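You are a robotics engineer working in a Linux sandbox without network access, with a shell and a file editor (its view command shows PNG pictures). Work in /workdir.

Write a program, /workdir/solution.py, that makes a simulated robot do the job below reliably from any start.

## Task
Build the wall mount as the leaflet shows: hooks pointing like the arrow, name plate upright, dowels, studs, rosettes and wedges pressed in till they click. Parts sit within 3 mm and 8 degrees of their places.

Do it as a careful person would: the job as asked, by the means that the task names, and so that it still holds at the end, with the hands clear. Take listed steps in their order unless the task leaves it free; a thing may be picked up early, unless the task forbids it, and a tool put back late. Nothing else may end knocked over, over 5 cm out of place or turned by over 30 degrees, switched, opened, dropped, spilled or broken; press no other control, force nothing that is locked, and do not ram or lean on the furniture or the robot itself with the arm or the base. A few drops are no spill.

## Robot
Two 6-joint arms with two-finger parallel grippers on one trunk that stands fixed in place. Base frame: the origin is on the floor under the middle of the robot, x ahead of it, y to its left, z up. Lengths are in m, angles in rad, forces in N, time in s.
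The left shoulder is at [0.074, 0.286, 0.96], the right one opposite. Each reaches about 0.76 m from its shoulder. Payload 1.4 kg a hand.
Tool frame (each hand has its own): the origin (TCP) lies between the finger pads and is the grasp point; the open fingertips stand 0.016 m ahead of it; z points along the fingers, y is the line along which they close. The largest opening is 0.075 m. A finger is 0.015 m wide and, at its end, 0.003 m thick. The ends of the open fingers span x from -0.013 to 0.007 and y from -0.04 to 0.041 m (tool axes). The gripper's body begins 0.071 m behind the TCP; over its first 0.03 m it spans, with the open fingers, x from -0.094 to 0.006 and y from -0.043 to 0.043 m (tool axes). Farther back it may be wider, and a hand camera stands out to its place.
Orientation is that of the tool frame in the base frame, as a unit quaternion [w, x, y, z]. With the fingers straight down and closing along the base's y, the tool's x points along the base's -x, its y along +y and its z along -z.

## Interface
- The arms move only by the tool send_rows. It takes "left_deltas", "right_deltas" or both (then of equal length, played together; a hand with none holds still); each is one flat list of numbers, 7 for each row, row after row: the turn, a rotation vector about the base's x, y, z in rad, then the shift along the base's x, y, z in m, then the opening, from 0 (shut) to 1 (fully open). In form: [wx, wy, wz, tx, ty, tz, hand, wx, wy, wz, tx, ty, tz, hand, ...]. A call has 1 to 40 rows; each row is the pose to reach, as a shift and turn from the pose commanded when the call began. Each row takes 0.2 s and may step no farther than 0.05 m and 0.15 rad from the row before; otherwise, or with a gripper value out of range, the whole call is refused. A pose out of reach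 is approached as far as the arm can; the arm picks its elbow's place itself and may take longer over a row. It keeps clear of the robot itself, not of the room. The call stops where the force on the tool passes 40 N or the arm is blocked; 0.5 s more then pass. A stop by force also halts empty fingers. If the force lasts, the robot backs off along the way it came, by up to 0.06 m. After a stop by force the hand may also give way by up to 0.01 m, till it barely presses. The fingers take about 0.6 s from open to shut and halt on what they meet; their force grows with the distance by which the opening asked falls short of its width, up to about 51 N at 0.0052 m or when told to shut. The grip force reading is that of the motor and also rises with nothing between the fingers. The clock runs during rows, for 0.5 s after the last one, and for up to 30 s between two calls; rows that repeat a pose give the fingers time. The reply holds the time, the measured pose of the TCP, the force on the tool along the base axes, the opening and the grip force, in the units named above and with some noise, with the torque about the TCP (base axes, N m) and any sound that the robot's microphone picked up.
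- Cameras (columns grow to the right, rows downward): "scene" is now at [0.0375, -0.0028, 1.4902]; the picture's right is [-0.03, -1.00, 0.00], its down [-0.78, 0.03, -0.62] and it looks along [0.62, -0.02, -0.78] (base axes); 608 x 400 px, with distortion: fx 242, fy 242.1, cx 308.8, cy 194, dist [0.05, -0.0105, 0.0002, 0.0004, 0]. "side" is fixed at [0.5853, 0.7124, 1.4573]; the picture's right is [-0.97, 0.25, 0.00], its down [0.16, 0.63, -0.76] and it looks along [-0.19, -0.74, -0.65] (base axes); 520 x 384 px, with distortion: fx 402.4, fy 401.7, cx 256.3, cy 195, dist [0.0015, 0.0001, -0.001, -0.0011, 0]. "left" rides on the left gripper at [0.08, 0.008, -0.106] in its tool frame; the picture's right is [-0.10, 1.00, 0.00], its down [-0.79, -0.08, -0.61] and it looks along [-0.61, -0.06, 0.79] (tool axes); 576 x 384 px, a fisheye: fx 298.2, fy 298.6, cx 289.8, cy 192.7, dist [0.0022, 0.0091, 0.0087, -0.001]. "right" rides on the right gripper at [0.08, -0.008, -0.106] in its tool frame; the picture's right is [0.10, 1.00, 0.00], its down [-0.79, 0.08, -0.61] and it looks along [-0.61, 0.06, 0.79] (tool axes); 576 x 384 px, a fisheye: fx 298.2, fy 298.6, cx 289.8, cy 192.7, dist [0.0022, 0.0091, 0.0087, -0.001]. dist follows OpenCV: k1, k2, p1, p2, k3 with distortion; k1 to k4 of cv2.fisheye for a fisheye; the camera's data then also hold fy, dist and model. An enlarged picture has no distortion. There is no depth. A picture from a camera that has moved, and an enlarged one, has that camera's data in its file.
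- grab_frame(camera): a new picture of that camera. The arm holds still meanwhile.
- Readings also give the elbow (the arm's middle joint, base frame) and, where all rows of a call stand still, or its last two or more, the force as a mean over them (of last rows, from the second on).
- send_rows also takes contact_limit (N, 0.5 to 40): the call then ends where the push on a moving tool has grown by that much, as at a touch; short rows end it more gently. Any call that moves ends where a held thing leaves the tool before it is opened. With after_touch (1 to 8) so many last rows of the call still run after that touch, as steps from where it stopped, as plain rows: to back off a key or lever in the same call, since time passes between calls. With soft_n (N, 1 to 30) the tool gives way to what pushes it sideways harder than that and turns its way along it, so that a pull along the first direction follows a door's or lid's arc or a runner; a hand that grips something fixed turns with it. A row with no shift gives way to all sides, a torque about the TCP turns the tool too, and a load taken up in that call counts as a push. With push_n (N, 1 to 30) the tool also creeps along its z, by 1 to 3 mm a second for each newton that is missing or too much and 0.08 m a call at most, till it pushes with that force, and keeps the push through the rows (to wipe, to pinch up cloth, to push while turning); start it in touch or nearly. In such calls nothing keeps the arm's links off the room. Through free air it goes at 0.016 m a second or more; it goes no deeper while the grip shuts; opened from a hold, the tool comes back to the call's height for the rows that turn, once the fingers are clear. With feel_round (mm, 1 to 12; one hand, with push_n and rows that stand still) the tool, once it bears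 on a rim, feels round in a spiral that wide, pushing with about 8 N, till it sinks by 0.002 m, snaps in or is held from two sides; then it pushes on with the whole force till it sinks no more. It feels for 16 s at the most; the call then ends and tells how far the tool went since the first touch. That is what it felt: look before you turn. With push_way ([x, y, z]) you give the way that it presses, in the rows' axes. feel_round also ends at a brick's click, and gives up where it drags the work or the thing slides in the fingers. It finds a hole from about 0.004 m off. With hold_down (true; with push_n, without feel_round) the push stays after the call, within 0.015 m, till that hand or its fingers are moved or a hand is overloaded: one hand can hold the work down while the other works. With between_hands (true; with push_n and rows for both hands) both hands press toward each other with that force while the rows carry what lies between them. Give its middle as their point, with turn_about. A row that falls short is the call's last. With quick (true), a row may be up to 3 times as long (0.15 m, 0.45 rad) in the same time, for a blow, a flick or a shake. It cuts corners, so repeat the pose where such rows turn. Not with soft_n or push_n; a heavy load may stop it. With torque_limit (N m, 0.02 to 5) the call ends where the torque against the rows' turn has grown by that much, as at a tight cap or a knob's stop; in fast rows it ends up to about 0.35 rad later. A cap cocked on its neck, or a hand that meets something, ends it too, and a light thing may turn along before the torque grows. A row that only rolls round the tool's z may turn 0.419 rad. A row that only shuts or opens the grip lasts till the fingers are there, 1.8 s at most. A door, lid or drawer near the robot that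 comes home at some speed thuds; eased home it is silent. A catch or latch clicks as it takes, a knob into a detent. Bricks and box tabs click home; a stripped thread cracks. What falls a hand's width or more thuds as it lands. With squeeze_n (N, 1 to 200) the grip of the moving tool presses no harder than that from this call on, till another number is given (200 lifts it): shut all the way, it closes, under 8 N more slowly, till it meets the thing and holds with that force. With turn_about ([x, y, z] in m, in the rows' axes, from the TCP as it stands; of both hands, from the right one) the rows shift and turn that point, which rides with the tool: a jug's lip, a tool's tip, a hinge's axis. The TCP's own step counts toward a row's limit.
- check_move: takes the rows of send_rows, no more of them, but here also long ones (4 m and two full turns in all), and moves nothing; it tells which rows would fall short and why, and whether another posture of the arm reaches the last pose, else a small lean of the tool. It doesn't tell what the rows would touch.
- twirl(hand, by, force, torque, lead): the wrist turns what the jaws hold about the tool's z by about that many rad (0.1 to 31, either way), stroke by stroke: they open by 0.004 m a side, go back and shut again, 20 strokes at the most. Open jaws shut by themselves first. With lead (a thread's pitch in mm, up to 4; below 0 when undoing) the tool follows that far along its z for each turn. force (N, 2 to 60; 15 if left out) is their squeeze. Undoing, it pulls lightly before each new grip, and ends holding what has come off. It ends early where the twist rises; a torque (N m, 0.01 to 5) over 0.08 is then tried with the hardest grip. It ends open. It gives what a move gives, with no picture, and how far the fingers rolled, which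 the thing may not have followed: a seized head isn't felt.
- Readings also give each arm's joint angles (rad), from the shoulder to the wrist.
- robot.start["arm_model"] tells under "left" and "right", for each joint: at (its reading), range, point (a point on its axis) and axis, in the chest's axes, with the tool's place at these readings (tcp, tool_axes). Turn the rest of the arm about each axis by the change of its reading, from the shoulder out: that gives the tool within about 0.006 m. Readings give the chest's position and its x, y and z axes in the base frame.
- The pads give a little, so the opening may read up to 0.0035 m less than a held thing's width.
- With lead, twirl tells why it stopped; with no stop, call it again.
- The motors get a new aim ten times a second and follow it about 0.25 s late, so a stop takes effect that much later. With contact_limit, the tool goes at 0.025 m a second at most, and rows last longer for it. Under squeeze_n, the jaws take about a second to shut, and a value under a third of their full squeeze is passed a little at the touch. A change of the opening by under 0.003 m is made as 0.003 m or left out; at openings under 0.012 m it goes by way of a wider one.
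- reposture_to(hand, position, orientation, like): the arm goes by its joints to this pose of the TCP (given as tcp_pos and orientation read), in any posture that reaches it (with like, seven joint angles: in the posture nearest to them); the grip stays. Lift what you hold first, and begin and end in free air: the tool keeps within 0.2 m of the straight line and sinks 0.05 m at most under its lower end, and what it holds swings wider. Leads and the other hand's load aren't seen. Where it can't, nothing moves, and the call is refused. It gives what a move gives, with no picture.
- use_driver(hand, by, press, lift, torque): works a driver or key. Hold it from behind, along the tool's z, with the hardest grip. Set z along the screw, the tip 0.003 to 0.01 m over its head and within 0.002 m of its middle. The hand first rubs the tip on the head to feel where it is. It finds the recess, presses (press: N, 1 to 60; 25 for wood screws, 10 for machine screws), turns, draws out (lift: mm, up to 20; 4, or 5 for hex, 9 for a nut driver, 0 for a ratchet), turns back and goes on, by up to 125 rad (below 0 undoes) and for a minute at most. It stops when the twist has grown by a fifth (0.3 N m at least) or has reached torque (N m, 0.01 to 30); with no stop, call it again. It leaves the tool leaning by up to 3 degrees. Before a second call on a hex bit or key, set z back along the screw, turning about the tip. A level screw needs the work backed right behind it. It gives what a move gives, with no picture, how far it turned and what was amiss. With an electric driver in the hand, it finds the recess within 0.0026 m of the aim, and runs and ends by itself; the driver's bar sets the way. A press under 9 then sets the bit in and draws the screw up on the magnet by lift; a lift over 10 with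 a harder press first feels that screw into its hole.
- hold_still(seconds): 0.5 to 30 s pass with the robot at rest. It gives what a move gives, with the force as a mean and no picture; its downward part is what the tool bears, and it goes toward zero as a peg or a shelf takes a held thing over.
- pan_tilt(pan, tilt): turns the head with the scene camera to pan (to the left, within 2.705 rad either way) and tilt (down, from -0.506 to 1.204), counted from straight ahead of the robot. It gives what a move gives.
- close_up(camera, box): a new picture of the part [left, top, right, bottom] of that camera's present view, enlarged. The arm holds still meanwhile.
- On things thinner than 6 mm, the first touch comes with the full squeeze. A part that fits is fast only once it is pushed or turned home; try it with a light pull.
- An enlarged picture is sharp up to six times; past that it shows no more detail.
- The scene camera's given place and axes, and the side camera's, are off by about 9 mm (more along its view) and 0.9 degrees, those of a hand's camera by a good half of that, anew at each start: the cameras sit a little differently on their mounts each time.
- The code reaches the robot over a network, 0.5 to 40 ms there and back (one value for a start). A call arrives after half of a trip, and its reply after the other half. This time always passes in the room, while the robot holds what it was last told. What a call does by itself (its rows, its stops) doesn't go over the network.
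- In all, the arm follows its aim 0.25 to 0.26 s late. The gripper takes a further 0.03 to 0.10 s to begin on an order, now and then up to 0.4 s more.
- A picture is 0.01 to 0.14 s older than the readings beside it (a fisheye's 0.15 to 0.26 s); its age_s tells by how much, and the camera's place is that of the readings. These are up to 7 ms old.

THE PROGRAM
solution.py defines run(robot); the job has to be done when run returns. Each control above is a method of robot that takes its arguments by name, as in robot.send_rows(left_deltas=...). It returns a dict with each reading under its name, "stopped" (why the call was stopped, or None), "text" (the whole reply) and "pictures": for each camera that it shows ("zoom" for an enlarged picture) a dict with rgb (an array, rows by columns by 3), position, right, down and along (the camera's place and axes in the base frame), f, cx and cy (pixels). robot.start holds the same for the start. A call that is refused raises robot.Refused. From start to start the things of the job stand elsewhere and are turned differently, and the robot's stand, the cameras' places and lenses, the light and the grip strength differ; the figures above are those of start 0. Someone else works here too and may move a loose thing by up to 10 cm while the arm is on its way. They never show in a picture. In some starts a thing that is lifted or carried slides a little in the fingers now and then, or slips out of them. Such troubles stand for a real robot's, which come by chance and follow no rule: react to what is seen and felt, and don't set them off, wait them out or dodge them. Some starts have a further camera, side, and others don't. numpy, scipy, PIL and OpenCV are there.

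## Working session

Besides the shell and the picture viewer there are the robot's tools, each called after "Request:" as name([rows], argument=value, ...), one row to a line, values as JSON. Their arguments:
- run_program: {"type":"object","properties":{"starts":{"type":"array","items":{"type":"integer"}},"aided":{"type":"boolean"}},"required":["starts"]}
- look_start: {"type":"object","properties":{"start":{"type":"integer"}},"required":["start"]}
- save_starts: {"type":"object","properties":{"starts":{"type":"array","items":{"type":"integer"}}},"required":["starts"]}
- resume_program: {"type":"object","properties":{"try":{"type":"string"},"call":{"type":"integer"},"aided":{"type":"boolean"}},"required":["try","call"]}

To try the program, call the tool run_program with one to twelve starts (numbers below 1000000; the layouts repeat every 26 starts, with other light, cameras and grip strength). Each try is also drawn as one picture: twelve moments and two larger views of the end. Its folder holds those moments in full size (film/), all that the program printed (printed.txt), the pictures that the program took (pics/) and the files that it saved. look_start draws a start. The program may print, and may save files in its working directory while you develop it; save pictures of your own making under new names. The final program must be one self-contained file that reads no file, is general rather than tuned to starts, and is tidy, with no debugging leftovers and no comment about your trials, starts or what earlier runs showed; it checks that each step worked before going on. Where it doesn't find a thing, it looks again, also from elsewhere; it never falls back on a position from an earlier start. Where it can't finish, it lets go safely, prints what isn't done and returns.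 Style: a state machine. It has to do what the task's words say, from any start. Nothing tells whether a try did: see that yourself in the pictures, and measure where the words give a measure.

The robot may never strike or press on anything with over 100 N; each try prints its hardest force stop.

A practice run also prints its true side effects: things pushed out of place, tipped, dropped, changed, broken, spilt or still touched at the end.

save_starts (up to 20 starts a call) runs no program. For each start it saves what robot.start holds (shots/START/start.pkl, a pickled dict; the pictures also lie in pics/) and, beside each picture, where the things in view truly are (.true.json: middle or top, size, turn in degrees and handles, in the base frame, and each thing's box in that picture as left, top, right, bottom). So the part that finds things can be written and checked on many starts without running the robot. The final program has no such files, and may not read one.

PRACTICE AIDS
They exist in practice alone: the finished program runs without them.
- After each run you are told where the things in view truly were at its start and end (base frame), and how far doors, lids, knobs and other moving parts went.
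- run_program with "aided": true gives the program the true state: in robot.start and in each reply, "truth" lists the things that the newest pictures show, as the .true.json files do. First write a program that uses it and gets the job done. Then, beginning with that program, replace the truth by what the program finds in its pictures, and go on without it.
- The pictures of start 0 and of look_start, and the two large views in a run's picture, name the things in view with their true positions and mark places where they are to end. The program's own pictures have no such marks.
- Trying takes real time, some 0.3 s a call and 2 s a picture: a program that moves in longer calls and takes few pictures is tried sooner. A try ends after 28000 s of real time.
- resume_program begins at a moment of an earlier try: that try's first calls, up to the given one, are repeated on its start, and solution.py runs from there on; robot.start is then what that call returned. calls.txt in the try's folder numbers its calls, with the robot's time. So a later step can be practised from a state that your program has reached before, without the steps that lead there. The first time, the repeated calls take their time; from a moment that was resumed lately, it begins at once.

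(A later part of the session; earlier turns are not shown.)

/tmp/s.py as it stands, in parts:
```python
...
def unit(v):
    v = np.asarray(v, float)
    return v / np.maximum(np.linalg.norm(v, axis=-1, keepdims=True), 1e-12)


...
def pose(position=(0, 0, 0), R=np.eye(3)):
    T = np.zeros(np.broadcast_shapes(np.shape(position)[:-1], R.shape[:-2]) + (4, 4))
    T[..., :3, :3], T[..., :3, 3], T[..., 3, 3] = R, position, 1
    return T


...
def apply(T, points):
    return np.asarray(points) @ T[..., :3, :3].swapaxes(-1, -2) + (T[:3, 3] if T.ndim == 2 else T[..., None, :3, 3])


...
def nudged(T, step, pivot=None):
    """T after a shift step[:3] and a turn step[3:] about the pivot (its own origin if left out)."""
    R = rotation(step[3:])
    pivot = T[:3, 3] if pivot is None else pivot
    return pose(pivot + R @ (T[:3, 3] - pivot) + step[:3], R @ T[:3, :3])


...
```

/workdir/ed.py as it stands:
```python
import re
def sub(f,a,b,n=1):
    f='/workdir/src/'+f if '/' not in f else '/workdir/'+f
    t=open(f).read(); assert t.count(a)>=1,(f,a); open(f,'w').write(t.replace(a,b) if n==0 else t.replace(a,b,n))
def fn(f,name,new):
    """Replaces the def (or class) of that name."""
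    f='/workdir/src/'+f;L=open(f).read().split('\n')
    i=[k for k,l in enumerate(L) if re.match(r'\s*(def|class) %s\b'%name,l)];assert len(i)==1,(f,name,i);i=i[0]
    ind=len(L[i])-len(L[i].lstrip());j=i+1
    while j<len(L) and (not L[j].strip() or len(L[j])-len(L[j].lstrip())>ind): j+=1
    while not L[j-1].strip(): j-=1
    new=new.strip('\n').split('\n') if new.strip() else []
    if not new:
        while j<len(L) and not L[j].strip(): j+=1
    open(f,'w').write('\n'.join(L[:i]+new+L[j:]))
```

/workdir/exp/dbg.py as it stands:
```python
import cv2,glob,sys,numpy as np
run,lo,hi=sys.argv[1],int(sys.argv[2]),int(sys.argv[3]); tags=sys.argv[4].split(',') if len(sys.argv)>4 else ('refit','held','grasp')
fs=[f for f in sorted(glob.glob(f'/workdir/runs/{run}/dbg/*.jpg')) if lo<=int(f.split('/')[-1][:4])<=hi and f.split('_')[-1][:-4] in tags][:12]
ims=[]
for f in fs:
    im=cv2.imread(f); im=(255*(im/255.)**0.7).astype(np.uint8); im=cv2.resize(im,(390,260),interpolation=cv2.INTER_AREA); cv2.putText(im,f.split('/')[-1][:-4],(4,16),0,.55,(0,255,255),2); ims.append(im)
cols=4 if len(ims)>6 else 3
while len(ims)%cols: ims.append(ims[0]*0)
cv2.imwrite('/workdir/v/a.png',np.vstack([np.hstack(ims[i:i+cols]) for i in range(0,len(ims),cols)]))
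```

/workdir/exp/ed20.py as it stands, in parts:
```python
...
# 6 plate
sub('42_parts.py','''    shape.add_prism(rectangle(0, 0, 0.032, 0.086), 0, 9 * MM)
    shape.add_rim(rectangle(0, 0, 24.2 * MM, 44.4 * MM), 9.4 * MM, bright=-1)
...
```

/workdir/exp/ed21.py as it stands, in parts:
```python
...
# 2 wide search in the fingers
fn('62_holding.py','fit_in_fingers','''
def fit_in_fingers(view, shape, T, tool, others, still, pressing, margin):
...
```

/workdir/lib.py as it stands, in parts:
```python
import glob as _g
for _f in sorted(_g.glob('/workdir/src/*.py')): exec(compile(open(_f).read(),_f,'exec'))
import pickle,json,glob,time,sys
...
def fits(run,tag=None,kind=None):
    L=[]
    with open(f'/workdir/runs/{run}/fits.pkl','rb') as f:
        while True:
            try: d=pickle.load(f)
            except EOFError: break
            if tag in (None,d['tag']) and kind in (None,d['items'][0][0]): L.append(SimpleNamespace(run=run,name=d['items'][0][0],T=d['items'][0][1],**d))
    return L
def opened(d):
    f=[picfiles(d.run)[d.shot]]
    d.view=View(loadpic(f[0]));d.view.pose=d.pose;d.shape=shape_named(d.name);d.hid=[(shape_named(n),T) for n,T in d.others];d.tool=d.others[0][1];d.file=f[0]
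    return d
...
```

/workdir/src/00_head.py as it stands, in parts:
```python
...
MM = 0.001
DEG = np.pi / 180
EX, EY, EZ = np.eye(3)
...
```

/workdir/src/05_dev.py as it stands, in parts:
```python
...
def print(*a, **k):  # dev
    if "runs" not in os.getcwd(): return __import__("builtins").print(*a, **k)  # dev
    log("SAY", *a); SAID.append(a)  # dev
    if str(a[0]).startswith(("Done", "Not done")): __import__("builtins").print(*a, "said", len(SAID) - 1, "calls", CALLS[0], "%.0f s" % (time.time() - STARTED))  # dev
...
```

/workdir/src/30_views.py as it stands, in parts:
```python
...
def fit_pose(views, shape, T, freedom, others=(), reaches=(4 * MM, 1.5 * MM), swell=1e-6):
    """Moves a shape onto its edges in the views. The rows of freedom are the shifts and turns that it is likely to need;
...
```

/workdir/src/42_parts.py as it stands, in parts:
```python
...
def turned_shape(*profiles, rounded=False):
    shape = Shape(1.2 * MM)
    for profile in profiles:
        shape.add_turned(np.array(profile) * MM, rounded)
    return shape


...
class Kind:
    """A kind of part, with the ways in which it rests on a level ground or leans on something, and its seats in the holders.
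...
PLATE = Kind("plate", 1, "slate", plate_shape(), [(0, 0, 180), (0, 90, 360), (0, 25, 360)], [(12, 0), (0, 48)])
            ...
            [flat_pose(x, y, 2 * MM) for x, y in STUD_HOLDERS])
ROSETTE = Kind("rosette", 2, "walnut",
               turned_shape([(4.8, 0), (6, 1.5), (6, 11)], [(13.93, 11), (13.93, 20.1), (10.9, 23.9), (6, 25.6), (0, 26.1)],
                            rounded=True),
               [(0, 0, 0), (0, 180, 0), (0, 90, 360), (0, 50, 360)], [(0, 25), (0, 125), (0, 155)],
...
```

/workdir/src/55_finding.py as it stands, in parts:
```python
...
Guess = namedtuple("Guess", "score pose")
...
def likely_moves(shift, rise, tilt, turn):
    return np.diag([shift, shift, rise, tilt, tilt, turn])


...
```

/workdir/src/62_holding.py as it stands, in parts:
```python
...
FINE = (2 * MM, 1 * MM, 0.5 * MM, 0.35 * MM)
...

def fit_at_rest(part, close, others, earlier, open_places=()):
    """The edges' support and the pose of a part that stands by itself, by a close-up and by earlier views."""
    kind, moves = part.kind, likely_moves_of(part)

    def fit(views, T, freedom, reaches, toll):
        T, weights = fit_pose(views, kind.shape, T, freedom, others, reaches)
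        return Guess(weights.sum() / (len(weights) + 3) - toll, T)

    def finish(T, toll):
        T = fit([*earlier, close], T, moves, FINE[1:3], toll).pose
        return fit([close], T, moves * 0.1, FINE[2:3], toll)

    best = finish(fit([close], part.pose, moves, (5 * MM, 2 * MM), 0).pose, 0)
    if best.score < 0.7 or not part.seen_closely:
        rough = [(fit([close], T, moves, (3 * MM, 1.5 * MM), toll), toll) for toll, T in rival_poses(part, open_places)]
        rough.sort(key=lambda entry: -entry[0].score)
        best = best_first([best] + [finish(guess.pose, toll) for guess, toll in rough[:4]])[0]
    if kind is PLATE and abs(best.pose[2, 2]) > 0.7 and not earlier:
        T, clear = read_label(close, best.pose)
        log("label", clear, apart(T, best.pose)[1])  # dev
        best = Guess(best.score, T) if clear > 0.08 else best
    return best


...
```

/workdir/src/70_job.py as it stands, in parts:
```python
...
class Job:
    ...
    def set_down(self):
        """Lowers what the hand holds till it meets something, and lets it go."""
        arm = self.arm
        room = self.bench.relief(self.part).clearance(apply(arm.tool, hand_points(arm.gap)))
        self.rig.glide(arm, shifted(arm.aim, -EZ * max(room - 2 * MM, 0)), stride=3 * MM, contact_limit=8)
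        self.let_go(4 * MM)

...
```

```bash
cd /workdir; python3 - <<'E'
import sys; sys.path.insert(0,'/workdir')
from ed import *
sub('62_holding.py','''def fit_at_rest(''','''def with_peg(view, guess, others):
    """A rosette's rim looks alike from both sides. If a guess has the dome toward the camera where the view shows
    the peg, the guess for that; else the guess itself."""
    T, moves = guess.pose, likely_moves(2 * MM, 2 * MM, 6 * DEG, 6 * DEG)
    centre, axis = apply(T, EZ * 0.016), T[:3, 2]
    sight = unit(view.eye - centre)
    for other in (-axis, axis - 2 * (axis @ sight) * sight) if axis @ sight > 0.3 else ():
        turn = unit(np.cross(axis, other + T[:3, 0] * 1e-3)) * np.arccos(np.clip(axis @ other, -1, 1))
        U, weights = fit_pose([view], ROSETTE.shape, nudged(T, np.r_[0, 0, 0, turn], centre), moves, others, (3 * MM, *FINE[:3]))
        if weights.mean() > 0.55 and fit_pose([view], PEG, U, moves * 0.01, others, FINE[2:3])[1].mean() > 0.58:
            return Guess(weights.mean(), U)
    return guess


def fit_at_rest(''')
sub('62_holding.py','''    if kind is PLATE and abs(best.pose[2, 2]) > 0.7 and not earlier:''','''    if kind is ROSETTE and not part.place:
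        best = with_peg(close, best, others)
    if kind is PLATE and abs(best.pose[2, 2]) > 0.7 and not earlier:''')
sub('42_parts.py','''ROSETTE = Kind("rosette", 2, "walnut",
               turned_shape([(4.8, 0), (6, 1.5), (6, 11)], [(13.93, 11), (13.93, 20.1), (10.9, 23.9), (6, 25.6), (0, 26.1)],
                            rounded=True),''','''PEG_PROFILE = [(4.8, 0), (6, 1.5), (6, 11)]
PEG = turned_shape(PEG_PROFILE, rounded=True)
ROSETTE = Kind("rosette", 2, "walnut",
               turned_shape(PEG_PROFILE, [(13.93, 11), (13.93, 20.1), (10.9, 23.9), (6, 25.6), (0, 26.1)], rounded=True),''')
E
cat > exp/mirror4.py <<'E'
from lib import *
import lib
lib.log=lambda *a:None
n=0
for run in sorted(r.split('/')[-1] for p in ('016','018','019','021') for r in glob.glob('runs/%s_*'%p)):
    for d in fits(run,'refit','rosette'):
        try: opened(d)
        except AssertionError: break
        d.view.faint=0.07; n+=1
        g=with_peg(d.view,Guess(-1,d.T),d.hid)
        if g.score>0: print(run,d.call,g.score,g.pose[:3,2],g.pose[:3,3]*1000)
print(n)
E
./py exp/mirror4.py; W=150 ./lg 021_start63 "NR>=296 && NR<=362 && !/^== ALIGN/" | sed -e 's/, cpu.*//' -e 's/ contact_limit//' | cut -c1-130
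```

```text
016_start26 463 0.7966342488616202 [-0.0029 -0.0007 -1.    ] [-220.0658 -204.8501   15.6741]
021_start68 354 0.7630647023567598 [ 0.7024 -0.1298 -0.6998] [-223.0711  223.6019   14.9658]
021_start68 357 0.7463677615463363 [ 0.7027 -0.1306 -0.6994] [-223.0988  223.5509   15.0069]
021_start68 360 0.7949897839512581 [ 0.7013 -0.1299 -0.7009] [-222.8964  223.5776   14.5931]
021_start68 381 0.8553965535524054 [ 0.0017 -0.0007 -1.    ] [-51.2426   8.2102  46.0983]
021_start68 591 0.90657908513459 [ 0.0007 -0.0006 -1.    ] [-113.1906 -194.9407   26.511 ]
158
refit rosette [0.5 0.4 1.0 | 0.2 -0.3 -0.5] 0.848 at [-177.   129.     4.7]
refit rosette [-0.1 0.2 -0.1 | 0.1 -0.0 -0.0] 0.838 at [-177.   129.2    4.7]
== GRASP rosette 734 s
miss [-1.1 0.7 0.2 | 0.0 0.3 -0.0]
== CARRY rosette 740 s
held [0.1 -0.1 -0.3 | 0.2 0.3 -0.1] 0.923 0.988 moved at [ -0.3 137.4  31.9] axis [ 0.6 -0.7]
miss [-0.1 1.9 9.9 | 0.7 0.6 -0.1]
held [0.1 -0.0 -0.1 | -0.0 0.0 0.0] 0.926 0.988 still at [ -1.5 136.8  21.7] axis [ 0.2 -0.2]
miss [-1.3 1.3 -0.3 | 0.2 0.2 -0.4]
held [0.0 0.0 -0.0 | 0.0 0.0 -0.0] 0.926 0.988 still at [ -0.3 135.7  22.1] axis [ 0.2 -0.1]
miss [0.0 0.2 0.1 | 0.1 0.2 0.1]
== ENTER rosette 757 s
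held [0.1 -0.0 -0.1 | 0.0 -0.0 -0.0] 0.886 0.987 still at [  3.5 134.2  19.2] axis [-1.   0.5]
BLOCKED
held [0.0 0.0 -0.0 | -0.0 0.0 0.0] 0.93 0.988 still at [  2.6 133.9  25.8] axis [-0.7  0.2]
miss [3.4 -1.9 3.8 | -0.2 -0.7 -0.1]
held [-0.0 -0.0 0.0 | 0.0 0.0 -0.0] 0.925 0.988 still at [ -0.1 136.1  23.2] axis [-0.2  0.3]
miss [0.7 0.3 1.2 | -0.3 -0.2 -0.1]
held [-0.0 0.0 0.0 | 0.0 0.0 -0.0] 0.936 0.988 still at [ -0.3 135.5  21.1] axis [-0.2  0.4]
miss [0.5 -0.3 -0.9 | -0.4 -0.2 0.1]
== ENTER rosette 779 s
held [0.1 -0.0 -0.1 | -0.0 -0.0 0.0] 0.892 0.986 still at [  2.7 134.1  18.9] axis [-1.5  1.1]
BLOCKED
held [-0.0 0.0 0.0 | 0.0 0.0 -0.0] 0.932 0.988 still at [  1.2 134.   26.4] axis [-1.   0.6]
miss [2.0 -1.8 4.4 | -0.6 -1.0 -0.3]
held [-0.0 -0.0 0.0 | 0.0 -0.0 -0.0] 0.93 0.988 still at [ -0.6 136.6  23.1] axis [-0.2 -0. ]
miss [0.2 0.8 1.1 | 0.0 -0.2 -0.0]
held [-0.0 -0.0 0.0 | 0.0 0.0 -0.0] 0.928 0.988 still at [ -0.6 135.1  21.1] axis [0.4 0. ]
miss [0.2 -0.7 -0.9 | -0.0 0.4 -0.1]
== ENTER rosette 801 s
held [0.1 -0.0 -0.1 | -0.0 -0.0 0.0] 0.893 0.987 still at [  4.8 134.5  19.3] axis [-0.8  0.8]
BLOCKED
held [-0.0 0.0 0.0 | 0.0 0.1 -0.0] 0.932 0.988 still at [  1.6 133.8  25.5] axis [-0.4  0.2]
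miss [2.7 -2.7 3.5 | -0.2 -0.4 -0.4]
held [-0.0 -0.0 0.0 | 0.0 -0.0 -0.0] 0.935 0.988 still at [ -1.1 137.   22.8] axis [-0.4  0.3]
miss [0.0 0.6 0.8 | -0.3 -0.4 0.3]
== ENTER rosette 818 s
held [0.0 0.0 -0.1 | -0.1 -0.1 0.0] 0.837 0.986 still at [  1.8 136.6  17.9] axis [-1.1  1. ]
BLOCKED
held [-0.0 -0.0 0.0 | 0.1 0.1 -0.0] 0.93 0.988 still at [ -0.5 136.2  26.7] axis [-0.5  0.3]
miss [-0.0 1.3 4.7 | -0.3 -0.5 0.2]
held [-0.0 0.0 0.1 | 0.0 0.0 -0.0] 0.933 0.988 still at [  0.  135.   23.2] axis [ 0.1 -0.2]
miss [0.5 0.1 1.2 | 0.2 0.1 -0.2]
== ENTER rosette 837 s
held [0.1 -0.0 -0.1 | 0.0 -0.0 -0.0] 0.887 0.987 still at [  4.1 134.   19.2] axis [-1.1  0.5]
BLOCKED
held [-0.0 0.0 0.0 | -0.0 -0.0 0.0] 0.93 0.988 still at [  2.3 132.8  26.4] axis [-1.   0.2]
miss [3.8 -4.3 4.4 | -0.2 -1.0 -0.5]
held [-0.0 -0.0 0.0 | 0.0 0.0 -0.0] 0.938 0.988 still at [ -2.1 137.5  21.5] axis [-0.3  0.1]
miss [-0.6 0.4 -0.5 | -0.1 -0.3 0.1]
held [-0.0 0.0 0.0 | 0.0 0.0 -0.0] 0.93 0.988 still at [ -0.6 136.5  23.7] axis [-0.3  0. ]
miss [0.9 -0.5 1.7 | -0.0 -0.3 -0.2]
held [-0.0 -0.0 -0.0 | -0.0 -0.0 0.0] 0.93 0.988 still at [ -1.3 136.9  22.5] axis [-0.2 -0. ]
miss [0.2 -0.1 0.5 | 0.0 -0.2 0.1]
== ENTER rosette 867 s
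held [-0.2 -0.0 0.1 | 0.0 -0.7 -0.0] 0.778 0.985 moved at [  3.3 135.5  13.9] axis [-1.  1.]
== RELEASE rosette 875 s
== PRESS rosette 877 s
press left +5/75 [ -0.35  136.129  50.106]
miss [-0.9 0.7 -0.9 | 0.3 0.1 -0.1]
miss [0.6 1.6 -0.2 | -0.0 0.1 -0.1]
```

```bash
cd /workdir; n=$(grep -n "== ENTER rosette 867" runs/021_start63/log.txt | cut -d: -f1); sed -n "$((n-8)),$((n+40))p" runs/021_start63/log.txt | cut -c1-170 | grep -v "close_up\|grab_frame"; c=$(sed -n "$n,\$p" runs/021_start63/log.txt | grep -m1 -o "^  #[0-9]*" | tr -d ' #'); echo $c; python3 exp/dbg.py 021_start63 $((c-4)) $((c+12)); grep -B30 "== GRASP rosette 734" runs/021_start63/log.txt | grep "^plan\|^route"
```

```text
miss [0.9 -0.5 1.7 | -0.0 -0.3 -0.2]
  #427 t604 left 11 {'contact_limit': 12} at [ -7.  144.8  44.3] F [0.6, 0.3, 0.5] gap 26.1/55
     lag [-0.1 0.1 -0.5 | -0.0 0.0 -0.0]
look left False 187 0.511 [-0.3 0.1 0.0 | -0.0 -0.0 0.2]
held [-0.0 -0.0 -0.0 | -0.0 -0.0 0.0] 0.93 0.988 still at [ -1.3 136.9  22.5] axis [-0.2 -0. ]
miss [0.2 -0.1 0.5 | 0.0 -0.2 0.1]
== ENTER rosette 867 s, cpu 82, 452 MB
  #430 t607 left 9 {'contact_limit': 12} at [ -6.8 145.   35.5] F [0.5, -0.6, 0.6] gap 26.1/55
     lag [-0.3 -0.1 -1.2 | 0.1 0.4 0.0]
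look left False 129 0.527 [4.1 -1.4 -0.0 | -0.2 -0.1 0.5]
held [-0.2 -0.0 0.1 | 0.0 -0.7 -0.0] 0.778 0.985 moved at [  3.3 135.5  13.9] axis [-1.  1.]
== RELEASE rosette 875 s, cpu 82, 452 MB
  #433 t609 left 7  at [-18.4 164.6  47.8] F [0.9, 0.0, -1.2] gap 42.3/0
     lag [-0.3 0.6 0.8 | -0.2 -0.2 -0.3]
== PRESS rosette 877 s, cpu 82, 452 MB
press left +5/75 [ -0.35  136.129  50.106]
  #434 t612 left 4  at [-18.8 167.2  99.7] F [0.5, 0.4, -0.5] gap 42.3/0
     lag [-0.4 0.5 0.4 | -0.1 0.2 -0.4]
  #435 t618 left 27  at [ -0.2 136.2  84.6] F [-3.7, 1.1, -0.2] gap 0.0/42
     lag [-0.2 -0.1 -0.7 | 0.0 -0.0 0.1]
look left False 397 0.791 [-0.7 1.7 0.2 | 0.2 -0.3 0.1]
  #437 t622 left 12 {'contact_limit': 15} at [ -0.4 135.2  58.6] F [1.4, -0.3, 0.7] gap 0.0/43
     lag [0.6 -0.6 0.3 | -0.2 -0.1 0.2]
look left False 347 0.795 [-0.2 0.1 -0.7 | 0.1 0.0 0.0]
miss [-0.9 0.7 -0.9 | 0.3 0.1 -0.1]
  #439 t625 left 12 {'contact_limit': 15} at [  0.9 136.1  59.2] F [1.4, -0.2, -0.3] gap 0.0/43
     lag [-0.1 -1.9 0.3 | -0.1 -0.2 0.1]
look left False 342 0.796 [0.0 0.2 0.0 | -0.0 0.0 -0.1]
miss [0.6 1.6 -0.2 | -0.0 0.1 -0.1]
  #441 t628 left 11 {'contact_limit': 15} at [  0.2 134.9  59.3] F [2.7, -0.5, 0.6] gap 0.0/42
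     lag [0.2 -1.2 0.2 | -0.1 -0.2 0.2]
look left False 342 0.796 [0.5 0.3 -0.3 | -0.0 -0.0 0.1]
miss [0.5 0.4 -0.3 | -0.1 0.1 -0.1]
  #443 t632 left 18 {'contact_limit': 31} at [  0.  134.   51.2] F [-1.4, 0.8, 0.6] gap 0.0/42 heard: snap
     lag [0.1 -0.5 -0.5 | 0.0 0.0 0.1]
  #444 t634 left 6  at [ -0.7 135.2  85.5] F [0.7, -0.1, 0.9] gap 0.0/43
     lag [0.4 -0.6 1.1 | 0.1 0.0 -0.2]
placed rosette clicked
== SURVEY rosette 909 s, cpu 85, 452 MB
  #445 t640 left 24  at [-344.9  490.9  292.1] F [0.3, 1.2, -0.1] gap 0.0/43
     lag [-0.6 -0.4 -0.3 | -0.0 0.0 -0.1]
430
route rosette 3.614 [(0, [0.0, 135.0, 14.0], 1.0)]
plan left 3.614 width 28.0 ('+10/-98', 4.5, array([-177.5,  128.6,    3.7])) ('+60/-60', 7.0, array([  0., 135.,  14.])) grip [-12.075   0.     21.585]
```

View /workdir/v/a.png

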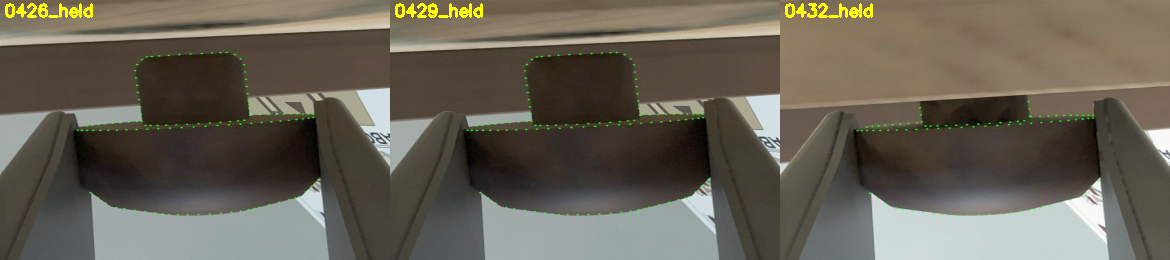

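```bash
cd /workdir && ls && wc -l src/*.py
```

```text
build.py
crop.py
ed.py
exp
kin.py
lg
lib.py
limit.txt
mont.py
noinspect.txt
ortho.py
pics
py
runs
shots
solution.py
src
start0
tr
truth.py
v
    19 src/00_head.py
    93 src/05_dev.py
    69 src/10_poses.py
   191 src/20_shapes.py
   224 src/30_views.py
    81 src/40_tray.py
   120 src/42_parts.py
    61 src/43_relief.py
    99 src/45_gripper.py
   166 src/46_grips.py
   192 src/50_arms.py
   338 src/55_finding.py
   262 src/58_planning.py
   234 src/60_rig.py
   146 src/62_holding.py
   120 src/65_bench.py
   573 src/70_job.py
  2988 total
```

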